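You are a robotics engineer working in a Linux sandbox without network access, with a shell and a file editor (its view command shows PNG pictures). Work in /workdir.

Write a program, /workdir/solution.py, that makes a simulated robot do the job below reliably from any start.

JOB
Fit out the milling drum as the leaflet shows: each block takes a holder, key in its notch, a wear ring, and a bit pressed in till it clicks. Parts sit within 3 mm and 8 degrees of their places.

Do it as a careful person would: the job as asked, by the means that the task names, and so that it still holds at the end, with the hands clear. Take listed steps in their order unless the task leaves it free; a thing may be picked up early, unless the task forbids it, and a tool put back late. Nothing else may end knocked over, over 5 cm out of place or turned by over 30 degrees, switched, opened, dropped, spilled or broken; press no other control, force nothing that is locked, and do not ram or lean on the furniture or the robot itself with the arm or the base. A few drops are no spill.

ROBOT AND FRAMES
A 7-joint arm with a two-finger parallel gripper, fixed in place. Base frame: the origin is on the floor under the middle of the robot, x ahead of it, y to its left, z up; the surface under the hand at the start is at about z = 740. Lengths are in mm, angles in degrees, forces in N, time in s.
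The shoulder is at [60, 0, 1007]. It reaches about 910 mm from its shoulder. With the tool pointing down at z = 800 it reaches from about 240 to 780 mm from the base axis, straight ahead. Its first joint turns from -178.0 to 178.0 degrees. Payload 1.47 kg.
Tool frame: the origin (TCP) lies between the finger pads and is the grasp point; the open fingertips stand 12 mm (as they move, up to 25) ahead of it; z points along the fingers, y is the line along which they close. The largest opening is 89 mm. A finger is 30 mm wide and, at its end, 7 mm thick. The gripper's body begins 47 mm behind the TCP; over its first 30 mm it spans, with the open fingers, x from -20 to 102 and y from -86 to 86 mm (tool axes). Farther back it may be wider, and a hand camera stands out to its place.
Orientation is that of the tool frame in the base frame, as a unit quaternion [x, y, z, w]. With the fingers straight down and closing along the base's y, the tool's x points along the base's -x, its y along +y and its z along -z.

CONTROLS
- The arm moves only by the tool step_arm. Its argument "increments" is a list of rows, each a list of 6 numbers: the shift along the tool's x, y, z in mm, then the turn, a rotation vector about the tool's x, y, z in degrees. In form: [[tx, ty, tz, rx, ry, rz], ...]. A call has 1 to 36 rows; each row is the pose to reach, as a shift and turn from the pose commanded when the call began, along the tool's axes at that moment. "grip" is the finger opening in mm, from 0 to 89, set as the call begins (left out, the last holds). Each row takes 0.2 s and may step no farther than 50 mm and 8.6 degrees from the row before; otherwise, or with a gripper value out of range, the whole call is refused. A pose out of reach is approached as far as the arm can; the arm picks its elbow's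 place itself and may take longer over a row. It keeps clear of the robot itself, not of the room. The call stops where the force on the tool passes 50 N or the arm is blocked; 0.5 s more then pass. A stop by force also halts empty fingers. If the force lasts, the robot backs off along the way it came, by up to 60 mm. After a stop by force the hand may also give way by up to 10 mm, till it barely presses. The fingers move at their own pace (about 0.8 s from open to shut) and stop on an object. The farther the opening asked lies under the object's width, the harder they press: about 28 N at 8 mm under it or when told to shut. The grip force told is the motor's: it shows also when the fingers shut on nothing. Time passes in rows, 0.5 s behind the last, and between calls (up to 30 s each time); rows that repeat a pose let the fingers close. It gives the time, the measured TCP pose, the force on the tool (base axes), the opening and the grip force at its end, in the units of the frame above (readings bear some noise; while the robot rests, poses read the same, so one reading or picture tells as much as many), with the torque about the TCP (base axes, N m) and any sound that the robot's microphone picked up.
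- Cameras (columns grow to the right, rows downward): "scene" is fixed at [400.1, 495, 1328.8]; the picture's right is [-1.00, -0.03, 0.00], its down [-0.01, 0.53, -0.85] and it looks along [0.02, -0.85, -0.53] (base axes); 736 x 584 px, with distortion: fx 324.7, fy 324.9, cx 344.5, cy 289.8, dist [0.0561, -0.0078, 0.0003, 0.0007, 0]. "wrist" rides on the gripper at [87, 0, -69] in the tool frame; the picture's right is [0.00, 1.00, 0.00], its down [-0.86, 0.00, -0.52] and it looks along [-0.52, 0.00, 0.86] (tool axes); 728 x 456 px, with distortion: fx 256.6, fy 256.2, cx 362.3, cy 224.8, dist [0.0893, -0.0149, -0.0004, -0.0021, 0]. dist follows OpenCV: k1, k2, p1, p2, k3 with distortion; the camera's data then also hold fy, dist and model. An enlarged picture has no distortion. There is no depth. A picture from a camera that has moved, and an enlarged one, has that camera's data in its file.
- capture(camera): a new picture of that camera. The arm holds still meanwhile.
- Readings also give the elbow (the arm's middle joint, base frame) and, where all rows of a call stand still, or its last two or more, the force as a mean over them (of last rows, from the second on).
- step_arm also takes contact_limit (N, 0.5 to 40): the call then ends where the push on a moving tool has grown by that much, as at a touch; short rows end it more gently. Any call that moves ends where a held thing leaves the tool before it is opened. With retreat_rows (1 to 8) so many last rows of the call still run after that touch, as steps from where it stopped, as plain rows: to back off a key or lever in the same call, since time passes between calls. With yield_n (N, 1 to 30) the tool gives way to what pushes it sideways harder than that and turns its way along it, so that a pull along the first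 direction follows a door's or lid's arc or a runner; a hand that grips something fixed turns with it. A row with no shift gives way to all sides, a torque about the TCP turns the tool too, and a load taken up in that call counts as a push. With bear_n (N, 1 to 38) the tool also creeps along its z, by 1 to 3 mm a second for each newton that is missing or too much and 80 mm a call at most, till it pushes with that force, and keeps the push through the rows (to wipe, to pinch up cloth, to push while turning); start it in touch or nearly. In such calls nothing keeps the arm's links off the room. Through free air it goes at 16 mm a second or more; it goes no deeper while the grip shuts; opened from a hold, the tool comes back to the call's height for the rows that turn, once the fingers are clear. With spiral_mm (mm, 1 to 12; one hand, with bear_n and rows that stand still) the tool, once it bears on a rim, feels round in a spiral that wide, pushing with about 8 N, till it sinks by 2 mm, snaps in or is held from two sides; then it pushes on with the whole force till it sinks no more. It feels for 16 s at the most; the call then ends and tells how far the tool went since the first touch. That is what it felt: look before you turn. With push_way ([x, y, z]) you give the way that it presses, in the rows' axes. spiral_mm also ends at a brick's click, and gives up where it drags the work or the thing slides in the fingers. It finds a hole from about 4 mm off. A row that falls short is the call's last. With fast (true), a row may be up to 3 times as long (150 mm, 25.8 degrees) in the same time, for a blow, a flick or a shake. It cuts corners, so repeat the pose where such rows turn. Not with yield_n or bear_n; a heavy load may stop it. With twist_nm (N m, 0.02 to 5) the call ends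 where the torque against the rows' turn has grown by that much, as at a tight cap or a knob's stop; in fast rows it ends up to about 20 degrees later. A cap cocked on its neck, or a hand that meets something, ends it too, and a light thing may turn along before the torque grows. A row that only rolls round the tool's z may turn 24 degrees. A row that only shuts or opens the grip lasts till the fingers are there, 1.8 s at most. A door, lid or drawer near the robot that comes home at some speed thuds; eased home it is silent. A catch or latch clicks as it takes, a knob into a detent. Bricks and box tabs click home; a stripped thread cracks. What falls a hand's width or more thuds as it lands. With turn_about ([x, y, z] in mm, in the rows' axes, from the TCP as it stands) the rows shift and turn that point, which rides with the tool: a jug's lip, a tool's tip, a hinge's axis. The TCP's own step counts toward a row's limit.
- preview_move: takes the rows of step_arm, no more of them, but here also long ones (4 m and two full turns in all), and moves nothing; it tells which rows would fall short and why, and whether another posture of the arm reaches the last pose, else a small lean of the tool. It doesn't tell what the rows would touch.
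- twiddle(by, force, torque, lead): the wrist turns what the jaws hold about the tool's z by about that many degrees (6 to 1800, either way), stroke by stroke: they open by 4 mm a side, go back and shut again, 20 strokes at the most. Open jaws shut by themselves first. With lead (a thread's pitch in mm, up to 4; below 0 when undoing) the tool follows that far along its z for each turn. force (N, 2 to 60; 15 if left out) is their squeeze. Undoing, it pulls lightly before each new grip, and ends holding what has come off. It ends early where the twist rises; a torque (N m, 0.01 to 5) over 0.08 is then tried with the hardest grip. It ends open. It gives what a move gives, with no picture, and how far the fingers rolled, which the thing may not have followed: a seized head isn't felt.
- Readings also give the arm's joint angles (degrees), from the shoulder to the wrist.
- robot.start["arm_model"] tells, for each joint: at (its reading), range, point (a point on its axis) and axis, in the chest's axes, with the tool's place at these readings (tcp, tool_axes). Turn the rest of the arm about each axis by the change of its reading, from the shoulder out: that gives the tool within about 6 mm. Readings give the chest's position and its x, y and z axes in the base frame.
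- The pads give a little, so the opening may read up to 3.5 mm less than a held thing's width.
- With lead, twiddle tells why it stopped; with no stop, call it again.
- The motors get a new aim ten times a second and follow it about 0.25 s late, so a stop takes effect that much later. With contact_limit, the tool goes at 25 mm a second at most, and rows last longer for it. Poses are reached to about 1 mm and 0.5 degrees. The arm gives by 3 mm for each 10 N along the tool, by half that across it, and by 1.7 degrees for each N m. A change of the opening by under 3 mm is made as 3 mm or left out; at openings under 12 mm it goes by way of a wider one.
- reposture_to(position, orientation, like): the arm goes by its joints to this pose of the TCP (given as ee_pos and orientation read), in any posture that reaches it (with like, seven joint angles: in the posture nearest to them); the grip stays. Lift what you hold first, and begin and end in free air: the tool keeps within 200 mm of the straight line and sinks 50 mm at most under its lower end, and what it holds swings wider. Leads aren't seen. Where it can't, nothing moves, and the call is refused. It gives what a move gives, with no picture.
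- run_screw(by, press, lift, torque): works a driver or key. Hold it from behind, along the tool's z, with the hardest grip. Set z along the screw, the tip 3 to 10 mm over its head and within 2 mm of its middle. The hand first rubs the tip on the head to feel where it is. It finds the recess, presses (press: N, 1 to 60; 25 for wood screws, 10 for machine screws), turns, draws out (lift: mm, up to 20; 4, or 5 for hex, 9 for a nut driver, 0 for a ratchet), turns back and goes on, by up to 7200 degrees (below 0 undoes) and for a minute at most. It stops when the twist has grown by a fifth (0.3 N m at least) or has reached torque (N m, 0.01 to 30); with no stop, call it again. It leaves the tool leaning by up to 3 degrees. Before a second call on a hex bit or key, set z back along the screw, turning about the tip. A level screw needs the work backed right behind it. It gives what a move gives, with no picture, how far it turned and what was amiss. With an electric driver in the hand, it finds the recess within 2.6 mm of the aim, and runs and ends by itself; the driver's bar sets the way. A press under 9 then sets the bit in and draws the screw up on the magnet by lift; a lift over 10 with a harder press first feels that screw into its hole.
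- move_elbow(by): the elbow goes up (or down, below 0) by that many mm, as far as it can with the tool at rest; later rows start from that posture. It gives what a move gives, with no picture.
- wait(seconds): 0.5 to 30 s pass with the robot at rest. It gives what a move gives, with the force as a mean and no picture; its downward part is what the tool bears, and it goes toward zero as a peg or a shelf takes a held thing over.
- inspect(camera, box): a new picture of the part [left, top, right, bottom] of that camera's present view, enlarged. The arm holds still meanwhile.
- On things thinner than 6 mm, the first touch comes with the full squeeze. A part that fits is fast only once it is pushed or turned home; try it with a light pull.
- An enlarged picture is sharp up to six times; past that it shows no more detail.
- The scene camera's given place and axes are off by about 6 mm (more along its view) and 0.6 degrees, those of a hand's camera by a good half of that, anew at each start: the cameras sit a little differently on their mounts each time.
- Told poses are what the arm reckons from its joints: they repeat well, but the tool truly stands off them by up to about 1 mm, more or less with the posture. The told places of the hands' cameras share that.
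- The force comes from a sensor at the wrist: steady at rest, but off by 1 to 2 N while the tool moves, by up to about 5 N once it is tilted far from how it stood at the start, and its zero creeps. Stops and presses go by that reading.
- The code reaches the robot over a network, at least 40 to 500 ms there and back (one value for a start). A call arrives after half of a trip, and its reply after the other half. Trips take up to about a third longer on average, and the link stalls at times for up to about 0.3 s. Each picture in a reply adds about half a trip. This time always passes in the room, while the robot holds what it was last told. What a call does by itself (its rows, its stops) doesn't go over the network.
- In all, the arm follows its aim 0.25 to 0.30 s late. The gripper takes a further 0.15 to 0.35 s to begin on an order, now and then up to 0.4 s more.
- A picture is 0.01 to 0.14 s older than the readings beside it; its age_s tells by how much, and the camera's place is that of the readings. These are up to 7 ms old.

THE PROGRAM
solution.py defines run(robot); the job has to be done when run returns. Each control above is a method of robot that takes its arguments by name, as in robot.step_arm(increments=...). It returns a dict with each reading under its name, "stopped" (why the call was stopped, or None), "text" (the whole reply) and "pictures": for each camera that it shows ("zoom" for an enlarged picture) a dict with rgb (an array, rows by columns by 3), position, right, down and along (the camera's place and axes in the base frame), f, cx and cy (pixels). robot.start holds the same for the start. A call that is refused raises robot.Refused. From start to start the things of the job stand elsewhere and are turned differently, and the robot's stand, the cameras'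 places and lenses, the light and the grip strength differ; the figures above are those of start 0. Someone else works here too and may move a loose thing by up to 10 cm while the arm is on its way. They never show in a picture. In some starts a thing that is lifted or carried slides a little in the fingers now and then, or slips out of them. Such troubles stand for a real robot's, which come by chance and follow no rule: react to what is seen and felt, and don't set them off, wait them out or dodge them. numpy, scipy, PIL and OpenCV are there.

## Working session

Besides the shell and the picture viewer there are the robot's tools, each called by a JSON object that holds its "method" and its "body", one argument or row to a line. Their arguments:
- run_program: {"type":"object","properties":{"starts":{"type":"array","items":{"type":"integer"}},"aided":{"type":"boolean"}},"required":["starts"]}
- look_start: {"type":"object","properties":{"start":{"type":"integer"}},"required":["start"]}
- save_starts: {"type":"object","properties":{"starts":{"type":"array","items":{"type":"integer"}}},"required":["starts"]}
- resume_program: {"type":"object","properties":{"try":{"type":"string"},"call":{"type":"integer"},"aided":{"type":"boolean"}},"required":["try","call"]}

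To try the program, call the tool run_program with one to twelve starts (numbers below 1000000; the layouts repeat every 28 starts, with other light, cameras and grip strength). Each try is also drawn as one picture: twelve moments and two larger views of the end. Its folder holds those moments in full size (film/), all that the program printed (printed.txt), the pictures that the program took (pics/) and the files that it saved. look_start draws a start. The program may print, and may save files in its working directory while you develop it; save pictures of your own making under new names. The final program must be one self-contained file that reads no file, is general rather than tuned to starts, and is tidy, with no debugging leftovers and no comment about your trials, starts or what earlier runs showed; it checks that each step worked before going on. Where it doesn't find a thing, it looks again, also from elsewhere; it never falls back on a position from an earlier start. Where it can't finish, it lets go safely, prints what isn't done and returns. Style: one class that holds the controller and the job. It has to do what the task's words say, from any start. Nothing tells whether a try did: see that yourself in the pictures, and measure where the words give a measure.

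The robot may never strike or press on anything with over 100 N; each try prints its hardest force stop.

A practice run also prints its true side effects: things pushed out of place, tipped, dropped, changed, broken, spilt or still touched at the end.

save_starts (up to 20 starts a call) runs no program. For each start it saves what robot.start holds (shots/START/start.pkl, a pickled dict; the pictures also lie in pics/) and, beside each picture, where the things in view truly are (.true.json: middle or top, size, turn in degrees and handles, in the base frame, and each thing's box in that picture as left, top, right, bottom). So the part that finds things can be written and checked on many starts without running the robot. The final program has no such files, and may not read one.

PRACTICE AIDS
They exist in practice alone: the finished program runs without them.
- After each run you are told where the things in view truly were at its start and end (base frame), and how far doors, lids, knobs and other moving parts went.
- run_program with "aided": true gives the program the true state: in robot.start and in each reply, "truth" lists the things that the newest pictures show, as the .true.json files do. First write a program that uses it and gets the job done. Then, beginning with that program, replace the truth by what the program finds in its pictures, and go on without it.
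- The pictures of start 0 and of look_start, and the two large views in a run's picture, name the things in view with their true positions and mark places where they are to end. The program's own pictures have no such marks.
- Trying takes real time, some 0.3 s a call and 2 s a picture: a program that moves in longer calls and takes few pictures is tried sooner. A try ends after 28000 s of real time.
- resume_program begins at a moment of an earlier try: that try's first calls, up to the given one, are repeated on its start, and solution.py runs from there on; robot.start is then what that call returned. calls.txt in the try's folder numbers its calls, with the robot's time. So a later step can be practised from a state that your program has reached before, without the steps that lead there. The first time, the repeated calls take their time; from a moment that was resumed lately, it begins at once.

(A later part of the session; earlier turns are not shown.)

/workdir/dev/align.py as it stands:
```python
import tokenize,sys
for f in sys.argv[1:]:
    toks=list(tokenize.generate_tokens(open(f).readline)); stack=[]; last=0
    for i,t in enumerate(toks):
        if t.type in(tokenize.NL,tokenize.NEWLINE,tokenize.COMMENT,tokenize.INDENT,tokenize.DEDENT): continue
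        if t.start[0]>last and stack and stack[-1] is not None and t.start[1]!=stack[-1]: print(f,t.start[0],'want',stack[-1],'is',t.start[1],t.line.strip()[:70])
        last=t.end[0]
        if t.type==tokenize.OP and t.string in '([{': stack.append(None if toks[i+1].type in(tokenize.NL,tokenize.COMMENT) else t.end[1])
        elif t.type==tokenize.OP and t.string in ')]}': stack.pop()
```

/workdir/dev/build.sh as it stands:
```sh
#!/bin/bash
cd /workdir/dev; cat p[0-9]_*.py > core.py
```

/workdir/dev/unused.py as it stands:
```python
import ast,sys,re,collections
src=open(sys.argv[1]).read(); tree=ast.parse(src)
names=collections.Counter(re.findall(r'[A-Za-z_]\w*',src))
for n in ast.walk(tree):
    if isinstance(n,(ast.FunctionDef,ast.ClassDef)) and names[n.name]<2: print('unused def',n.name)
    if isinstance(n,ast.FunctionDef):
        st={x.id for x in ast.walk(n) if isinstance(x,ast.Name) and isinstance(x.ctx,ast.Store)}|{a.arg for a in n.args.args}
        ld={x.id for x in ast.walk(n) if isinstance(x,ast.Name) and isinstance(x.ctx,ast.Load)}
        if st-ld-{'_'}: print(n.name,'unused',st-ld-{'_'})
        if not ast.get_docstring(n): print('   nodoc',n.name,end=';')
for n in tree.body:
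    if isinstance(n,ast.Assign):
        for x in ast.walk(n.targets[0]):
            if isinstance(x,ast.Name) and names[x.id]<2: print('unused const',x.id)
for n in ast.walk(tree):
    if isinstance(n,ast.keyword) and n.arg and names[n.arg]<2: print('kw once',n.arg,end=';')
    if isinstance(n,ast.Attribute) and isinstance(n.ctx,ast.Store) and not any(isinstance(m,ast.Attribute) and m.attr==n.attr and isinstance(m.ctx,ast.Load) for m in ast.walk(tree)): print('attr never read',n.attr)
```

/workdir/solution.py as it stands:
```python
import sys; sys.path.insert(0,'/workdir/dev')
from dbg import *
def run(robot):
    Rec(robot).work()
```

View /workdir/view/a.png

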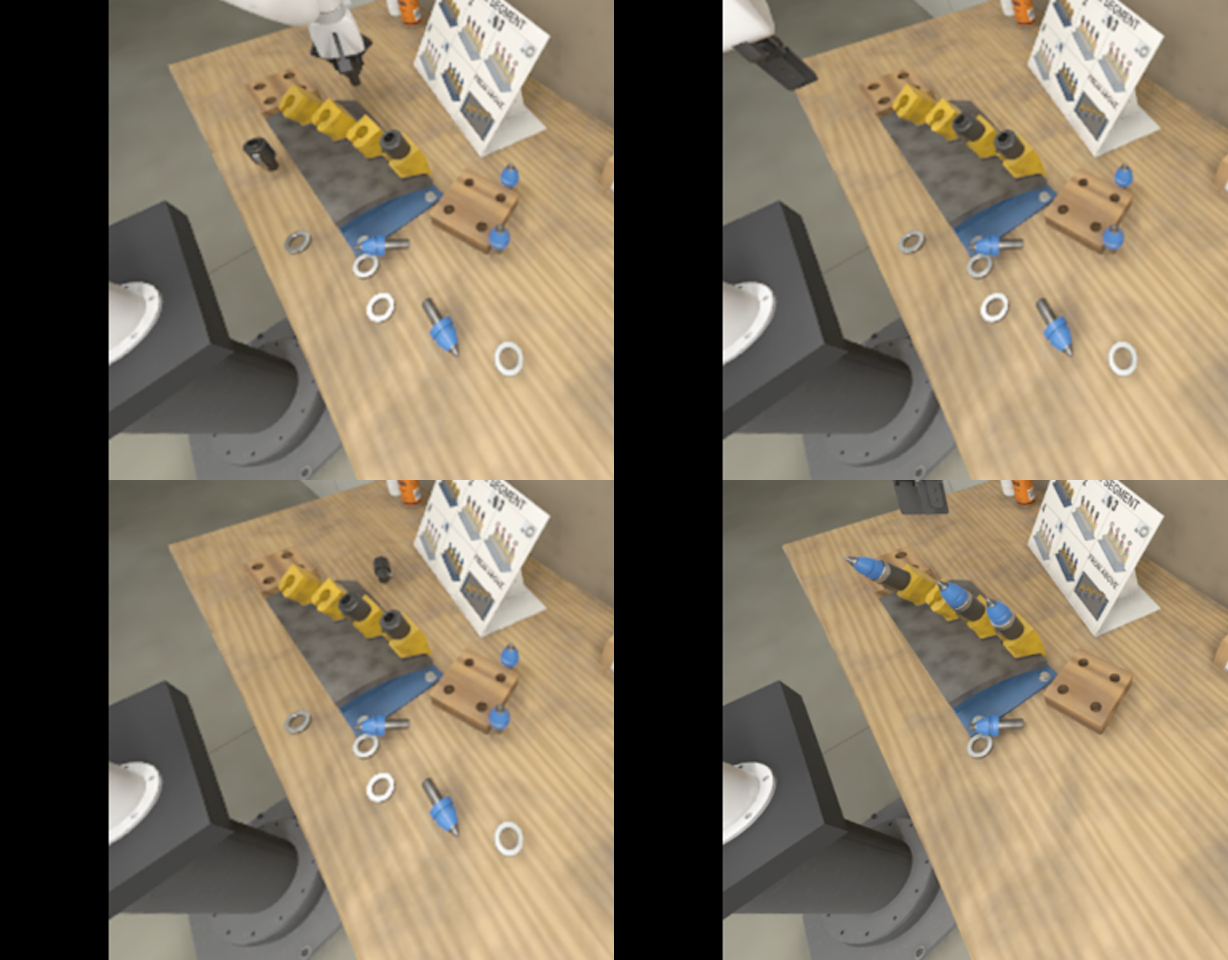

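```bash
cd /workdir; ls; python3 dev/s.py 043 | head -120
```

```text
dev
pics
runs
shots
solution.py
start0
view
# 043_start123
   ( 54 [54 v20] plan fit holder at [570. 257. 741.] tilt 0 cost 0.6 pitch 15 w44 goal [515. -20. 815.] 1.0 )
[65 v21] climbed [-0.3 -0.5 -0.2][-0.3 -0.2 -0. ] [2.0, 0.0, -2.0, -0.0, -1.0, 0.0, 1.0]
   ( 85 [85 v27] plan fit holder at [288. 467. 741.] tilt 0 cost 0.8 pitch 30 w44 goal [484. 60. 829.] 0.9 )
[97 v28] climbed [-1.6 -1.6 0.6][0.5 -0.2 0.1] [4.0, -0.0, -4.0, 0.0, 0.0, -0.0, 0.0]
   ( 113 [113 v34] plan fit holder at [282. 208. 741.] tilt 0 cost 3.7 pitch 15 w44 goal [452. 140. 840.] 0.9 )
[124 v35] climbed [0.3 -0.1 0.7][-0.1 -0.2 -0.2] [-9.0, -0.0, 9.0, 0.0, 4.0, -1.0, -4.0]
[146 v41] plan shift holder at [449. 342. 755.] tilt 65 cost 12.0 pitch 75 w44 goal [360. 408. 762.] 0.0
[176 v47] key 2.33 0.00
[177 v48] key 1.21 36.00
[179 v49] key 1.23 36.00
[179 v49] !!! the holder's key doesn't show [-99. 357. 109.]
[179 v49] plan shift holder at [361. 407. 763.] tilt 90 cost 19.3 pitch 45 w44 goal [290. 429. 740.] 1.0
[188] STOP stopped in row 6: the held thing left the tool; the commanded pose is now the measured one
[188 v50] !!! the holder slipped out of the fingers [-88. 310. 70.]
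[189] STOP stopped in row 3: the held thing left the tool; the commanded pose is now the measured one
[189 v50] short [110.3 -40.2 245.1][-26.5 26.9 44.6] [80. 8. -12. 131. -65. 45. 119.]
[207 v57] key 1.60 135.00
[211 v58] key 8.75 54.00
   ( 212 [212 v59] plan fit holder at [391. 405. 762.] tilt 90 cost 2.2 pitch 60 w44 goal [419. 220. 847.] 0.8 )
[220] STOP stopped in row 6: the held thing left the tool; the commanded pose is now the measured one
[220 v60] !!! the holder slipped out of the fingers [-98. 337. 72.]
[221] STOP stopped in row 1: the held thing left the tool; the commanded pose is now the measured one
[221 v60] short [87.1 -41.3 310.6][-21.6 13.3 51.8] [72. 18. -8. 126. -49. 34. 109.]
[243 v67] key 3.97 57.00
[246 v68] key 10.56 0.00
   ( 246 [246 v68] plan fit holder at [404. 423. 763.] tilt 90 cost 2.1 pitch 60 w44 goal [419. 220. 847.] 0.8 )
[255 v69] climbed [0.1 -1. -0.3][-0.4 -0.1 -0.2] [41.0, -6.0, -38.0, 1.0, -14.0, -9.0, 11.0]
   ( 283 [283 v77] plan fit ring at [613. -119. 741.] tilt 1 cost 0.9 pitch 0 w44 goal [494. -20. 889.] 1.0 )
[292] heard thud
[292] STOP stopped in row 7: the held thing left the tool; the commanded pose is now the measured one
[293 v78] !!! the ring slipped out of the fingers [40. -119. 194.]
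   ( 327 [327 v88] plan fit ring at [352. -286. 740.] tilt 1 cost 1.0 pitch 0 w44 goal [494. -20. 889.] 1.0 )
[338 v89] climbed [0.7 -1.1 0.3][-0.1 -0.1 -0.1] [1.0, 0.0, -1.0, 0.0, -1.0, -0.0, 1.0]
   ( 354 [354 v93] plan fit ring at [456. -375. 740.] tilt 1 cost 2.3 pitch 15 w44 goal [455. 60. 900.] 0.9 )
[363 v94] climbed [-1.3 -0.7 -0.1][0.2 -0.1 -0.2] [-4.0, -0.0, 4.0, 0.0, 2.0, -0.0, -2.0]
   ( 378 [378 v98] plan fit ring at [579. -396. 740.] tilt 1 cost 2.8 pitch 30 w44 goal [416. 140. 908.] 0.9 )
[389 v99] climbed [0.3 0.2 -0.2][-0.1 -0. 0.1] [-18.0, -1.0, 17.0, -0.0, 6.0, 0.0, -5.0]
   ( 401 [401 v103] plan fit ring at [260. -87. 740.] tilt 1 cost 4.0 pitch 30 w44 goal [376. 220. 911.] 0.8 )
[413 v104] climbed [1.9 -0.3 0.5][-0.2 0.2 0.2] [-28.0, -2.0, 26.0, -0.0, 10.0, -1.0, -8.0]
   ( 442 [442 v112] plan fit bit at [249. -349. 759.] tilt 89 cost 2.6 pitch 75 w38 goal [503. -20. 856.] 1.0 )
[454 v113] climbed [-0.7 0.4 0.7][0.2 0.1 0.2] [3.0, -0.0, -5.0, 1.0, 2.0, -1.0, -2.0]
   ( 480 [480 v117] plan fit bit at [367. -203. 759.] tilt 89 cost 2.7 pitch 75 w38 goal [468. 60. 869.] 0.9 )
[492 v118] climbed [1.9 -0.6 0.4][-0.2 0.2 0.4] [-19.0, 2.0, 25.0, 0.0, -6.0, -0.0, 9.0]
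   ( 521 [521 v122] plan fit bit at [517. -167. 749.] tilt 74 cost 2.4 pitch 90 w38 goal [432. 140. 878.] 0.9 )
[530 v123] climbed [-1.8 0.1 -1.2][0.1 0.2 -0.4] [-6.0, -0.0, 8.0, 0.0, -1.0, -1.0, 2.0]
   ( 556 [556 v127] plan fit bit at [334. 31. 759.] tilt 90 cost 6.6 pitch 90 w38 goal [395. 220. 883.] 0.8 )
[565 v128] climbed [0.1 -0.1 -0.4][0.4 0.6 0.3] [0.0, -0.0, -1.0, 0.0, 0.0, -0.0, 0.0]
# 043_start124
   ( 43 [43 v20] plan fit holder at [340. 119. 740.] tilt 0 cost 1.7 pitch 15 w44 goal [566. -120. 814.] 1.0 )
[55 v21] climbed [0.6 -1.6 -0.8][-0.2 -0.1 -0.3] [9.0, -0.0, -9.0, 0.0, 0.0, 0.0, -0.0]
   ( 75 [75 v27] plan fit holder at [334. 387. 739.] tilt 0 cost 0.6 pitch 15 w44 goal [535. -40. 828.] 0.9 )
[88 v28] climbed [-0.1 -1. -0.7][0.2 0.1 -0.1] [2.0, -0.0, -2.0, -0.0, -0.0, 0.0, 0.0]
[111 v34] plan shift holder at [475. 470. 761.] tilt 90 cost 14.2 pitch -90 w44 goal [398. 575. 761.] 0.0
   ( 145 [145 v40] plan fit holder at [397. 575. 761.] tilt 90 cost 6.9 pitch 45 w44 goal [503. 40. 839.] 0.9 )
[157 v41] climbed [0.2 0. -0.4][0.3 0.2 -0.3] [-30.0, -1.0, 31.0, -2.0, 1.0, -14.0, 9.0]
[179 v47] plan shift holder at [327. -33. 762.] tilt 90 cost 14.7 pitch -120 w44 goal [474. -351. 764.] 0.0
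[194 v49] in hand 0.77 [-6.1 0.4 16.3][0.1 86.5 -0.3]
[216 v53] refit holder 0.77 [-2.6 4.5 -1.6][0.2 -0. -0. ]
   ( 220 [220 v54] plan fit holder at [505. -306. 739.] tilt 0 cost 2.0 pitch 30 w44 goal [469. 120. 846.] 0.8 )
[231 v55] climbed [1.3 -1.1 -1.4][-0.1 -0.4 0.3] [-23.0, -2.0, 21.0, -2.0, 12.0, 5.0, -9.0]
   ( 266 [266 v63] plan fit ring at [391. -266. 740.] tilt 1 cost 0.5 pitch 0 w44 goal [544. -120. 888.] 1.0 )
[278 v64] climbed [0.6 -0.9 0.5][0.1 -0.2 -0.3] [1.0, 0.0, -1.0, -0.0, -0.0, 0.0, 0.0]
   ( 289 [289 v68] plan fit ring at [317. -201. 740.] tilt 1 cost 1.8 pitch 15 w44 goal [506. -40. 899.] 0.9 )
[298 v69] climbed [0.7 -0.3 -0. ][-0.2 0. 0.5] [-8.0, -0.0, 8.0, -0.0, 2.0, 0.0, -1.0]
   ( 313 [313 v73] plan fit ring at [296. 21. 739.] tilt 1 cost 4.2 pitch 30 w44 goal [466. 40. 907.] 0.9 )
[324 v74] climbed [-0.6 -0.8 -0.1][0. -0.2 -0.3] [-5.0, -0.0, 4.0, -0.0, 1.0, 0.0, -1.0]
[339 v78] plan shift bit at [419. -426. 776.] tilt 101 cost 4.2 pitch 90 w38 goal [476. -554. 758.] 0.0
   ( 362 [362 v82] plan fit ring at [403. -373. 740.] tilt 1 cost 2.9 pitch 30 w44 goal [426. 120. 910.] 0.8 )
[371 v83] climbed [2.9 0.2 -1.1][0.3 -0. 0.5] [-28.0, -2.0, 26.0, -0.0, 11.0, -2.0, -9.0]
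[402 v91] refit bit 0.82 [3.4 0.3 -0.4][0.5 -0.3 0. ]
   ( 402 [402 v91] plan fit bit at [480. -552. 758.] tilt 89 cost 2.1 pitch 75 w38 goal [554. -120. 855.] 1.0 )
[411 v92] climbed [-1.1 -0.4 0.4][-0.1 -0.1 -0.1] [-7.0, -0.0, 11.0, 1.0, -5.0, -3.0, 3.0]
   ( 437 [437 v96] plan fit bit at [714. -170. 758.] tilt 89 cost 2.6 pitch 90 w38 goal [519. -40. 868.] 0.9 )
[449 v97] climbed [-0.5 0.7 -0.2][0.2 0.3 -0.1] [8.0, -0.0, -13.0, 1.0, 5.0, -3.0, -5.0]
   ( 477 [477 v101] plan fit bit at [717. -83. 758.] tilt 90 cost 2.8 pitch 90 w38 goal [482. 40. 877.] 0.9 )
[489 v102] climbed [0.5 0.6 -0.2][-0.2 0.1 0.1] [5.0, -0.0, -6.0, 0.0, 1.0, -1.0, -2.0]
[490 v103] seat 0.47 [0.3 0. -0.2][0. -0. 0.] 13
   ( 520 [520 v106] plan fit bit at [638. -332. 758.] tilt 90 cost 4.3 pitch 105 w38 goal [445. 120. 882.] 0.8 )
[533 v107] climbed [1. -1.2 -0.4][-0. 0.3 0.3] [-2.0, 0.0, 3.0, -0.0, -1.0, -0.0, 2.0]
[561 v111] check bit 3 0.75 [1.9 -0. -0.3] 0.88
# 043_start125
   ( 48 [48 v20] plan fit holder at [156. 372. 741.] tilt 0 cost 0.5 pitch 0 w44 goal [518. 350. 814.] 1.0 )
[60 v21] climbed [-0.9 1. 1.1][-0.1 0.1 -0. ] [1.0, 0.0, -1.0, 0.0, 0.0, -0.0, -0.0]
[76 v25] short [23.5 -13.4 -6.7][-0.1 -0. -0.1] [108. -18. 0. 161. -72. 38. 88.]
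[85 v26] short [18.5 -9.6 -4.4][0.2 -0.3 0.2] [107. -19. -0. 162. -73. 37. 88.]
   ( 90 [90 v27] plan fit holder at [115. 449. 741.] tilt 0 cost 0.6 pitch 15 w44 goal [440. 384. 828.] 0.9 )
[101 v28] climbed [0.5 0.1 0.4][-0.1 -0.1 0.1] [-4.0, 0.0, 4.0, -0.0, -0.0, 0.0, 0.0]
[119 v33] refit holder 0.69 [-0.8 -3.5 1.2][-2.7 1.1 -0. ]
   ( 125 [125 v34] plan fit holder at [-2. 566. 741.] tilt 0 cost 0.7 pitch 15 w44 goal [360. 418. 839.] 0.9 )
[136 v35] climbed [-0.7 0.1 0.6][0.2 -0.3 -0. ] [-1.0, 0.0, 1.0, -0.0, 0.0, 0.0, -0.0]
   ( 152 [152 v41] plan fit holder at [291. 666. 763.] tilt 90 cost 2.4 pitch 75 w44 goal [280. 450. 847.] 0.8 )
[164 v42] climbed [0.4 0.3 -0.4][0.1 0.6 -0.2] [4.0, -1.0, -5.0, 1.0, 2.0, -1.0, -2.0]
   ( 199 [199 v50] plan fit ring at [419. 90. 741.] tilt 1 cost 1.0 pitch 0 w44 goal [503. 334. 888.] 1.0 )
[207 v51] climbed [0.4 0.5 -0.8][0. -0.2 -0.1] [-1.0, -0.0, 1.0, -0.0, 0.0, 0.0, -0.0]
   ( 222 [222 v55] plan fit ring at [648. 35. 741.] tilt 0 cost 0.5 pitch 0 w44 goal [419. 364. 900.] 0.9 )
[233 v56] climbed [1.6 0. -1.3][0.2 0.2 0.3] [-9.0, -0.0, 8.0, -0.0, 3.0, 0.0, -2.0]
   ( 247 [247 v60] plan fit ring at [267. 303. 741.] tilt 1 cost 3.9 pitch -8 w44 goal [335. 392. 907.] 0.9 )
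[259 v61] climbed [1.5 0.1 -0.1][0.3 -0.2 -0.2] [-1.0, 0.0, 1.0, -0.0, -0.0, 0.0, 1.0]
   ( 272 [272 v65] plan fit ring at [802. 215. 741.] tilt 2 cost 6.3 pitch -45 w44 goal [250. 420. 911.] 0.8 )
[284 v66] climbed [0.4 -1.7 0.2][0.4 0.2 0. ] [-18.0, -1.0, 17.0, -0.0, 3.0, 3.0, -2.0]
[285 v67] seat 0.00 [0. -0. -0.][-0. -0. 0.] 0
   ( 309 [309 v74] plan fit bit at [486. 189. 760.] tilt 89 cost 3.5 pitch -75 w38 goal [510. 341. 856.] 1.0 )
[319 v75] climbed [-0.4 -0. -0.8][-0.2 -0.3 -0.2] [-14.0, 1.0, 21.0, 1.0, -10.0, -8.0, 4.0]
   ( 348 [348 v79] plan fit bit at [442. 177. 761.] tilt 91 cost 3.5 pitch 60 w38 goal [428. 373. 868.] 0.9 )
[360 v80] climbed [-0.8 0.5 0.6][-0. 0.4 0.2] [6.0, -1.0, -10.0, 1.0, 4.0, -2.0, -3.0]
[388 v84] plan shift bit at [689. 281. 759.] tilt 89 cost 7.9 pitch -105 w38 goal [547. 17. 759.] 0.0
   ( 411 [411 v88] plan fit bit at [544. 17. 760.] tilt 90 cost 2.1 pitch 75 w38 goal [346. 403. 877.] 0.9 )
[423 v89] climbed [-1.6 1.6 -0.1][-0.1 -0. -0.1] [-4.0, -0.0, 7.0, 0.0, -3.0, -0.0, 2.0]
[454 v93] plan fit bit at [794. 129. 759.] tilt 89 cost 7.2 pitch 90 w38 goal [263. 433. 883.] 0.8
[466 v94] climbed [-0.2 -0.9 2.1][-0.4 0.2 0.2] [-11.0, 0.0, 18.0, 1.0, -7.0, -2.0, 7.0]
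[503 v98] check bit 3 0.76 [2.9 -0.3 0.5] 1.71
[503 v98] !!! the bit doesn't sit right [-45. 118. 256.]
# 043_start126
   ( 45 [45 v20] plan fit holder at [362. 574. 740.] tilt 0 cost 1.3 pitch 0 w44 goal [485. 385. 815.] 1.0 )
[55 v21] climbed [0.7 -0.2 0. ][0.1 0.2 -0.1] [1.0, -0.0, -1.0, -0.0, 0.0, 0.0, -0.0]
[79 v27] refit holder 0.40 [-0. -0. -0.][0. -0. -0.]
   ( 79 [79 v27] plan fit holder at [231. 616. 740.] tilt 0 cost 0.6 pitch 15 w44 goal [406. 419. 829.] 0.9 )
[90 v28] climbed [-1.3 0. -0.2][0.1 -0. 0.2] [-3.0, -0.0, 3.0, 0.0, -0.0, -0.0, 0.0]
[114 v34] refit holder 0.39 [0. -0. -0.][0. -0. -0.]Traceback (most recent call last):
  File "/workdir/dev/s.py", line 34, in <module>
    print(l[:150]); plan=''
    ~~~~~^^^^^^^^^
BrokenPipeError: [Errno 32] Broken pipe
```

```bash
cd /workdir; cat dev/mk.py; python3 dev/mk.py final; wc solution.py; awk 'length>100' solution.py | head; python3 dev/unused.py solution.py; python3 dev/align.py solution.py; grep -n "import\|open(\|dbg\|note(\|checkpoint" solution.py
```

```text
"""mk.py dev|final : writes /workdir/solution.py (final = core.py without the hooks)"""
import sys,re,os
os.system('/workdir/dev/build.sh')
if sys.argv[1]=='dev':
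    open('/workdir/solution.py','w').write("import sys; sys.path.insert(0,'/workdir/dev')\nfrom dbg import *\ndef run(robot):\n    Rec(robot).work()\n")
else:
    s=open('/workdir/dev/core.py').read()
    s=re.sub(r"    def (note|show|checkpoint)\(self, \*a\):\n        pass\n\n?","",s)
    s=re.sub(r"^ *self\.(note|show|checkpoint)\(.*\)\n","",s,flags=re.M)
    s=s.rstrip()+"\n\n\ndef run(robot):\n    DrumFitter(robot).work()\n"
    s=re.sub(r"\n\n\n(    #|    def )",r"\n\n\1",s)
    open(sys.argv[2] if sys.argv[2:] else '/workdir/solution.py','w').write(s)
  2345  15253 123904 solution.py
   nodoc unit;   nodoc spin;   nodoc apply;   nodoc turn_of;   nodoc angle;   nodoc heading;   nodoc wrap;   nodoc run;   nodoc __init__;   nodoc __init__;   nodoc set_grip;   nodoc forget;   nodoc loose;   nodoc is_refuted;   nodoc middle;   nodoc clicked;   nodoc fitted;   nodoc done;   nodoc is_over_open_bench;   nodoc unpack;   nodoc misses;   nodoc edges;   nodoc cost;   nodoc distance;   nodoc model;   nodoc model;kw once default;kw once borderValue;kw once indexing;kw once initial;kw once spiral_mm;kw once repeat;kw once mode;solution.py 1654 want 24 is 28 or self.inland(spot) < 45 + nudge.stray * outward):
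5:from contextlib import suppress
6:from itertools import islice, product
7:from types import SimpleNamespace
9:import cv2
10:import numpy as np
11:from numpy.linalg import inv as inverse, norm
12:from scipy import ndimage
13:from scipy.optimize import least_squares
14:from scipy.spatial import ConvexHull
15:from scipy.spatial.transform import Rotation
```

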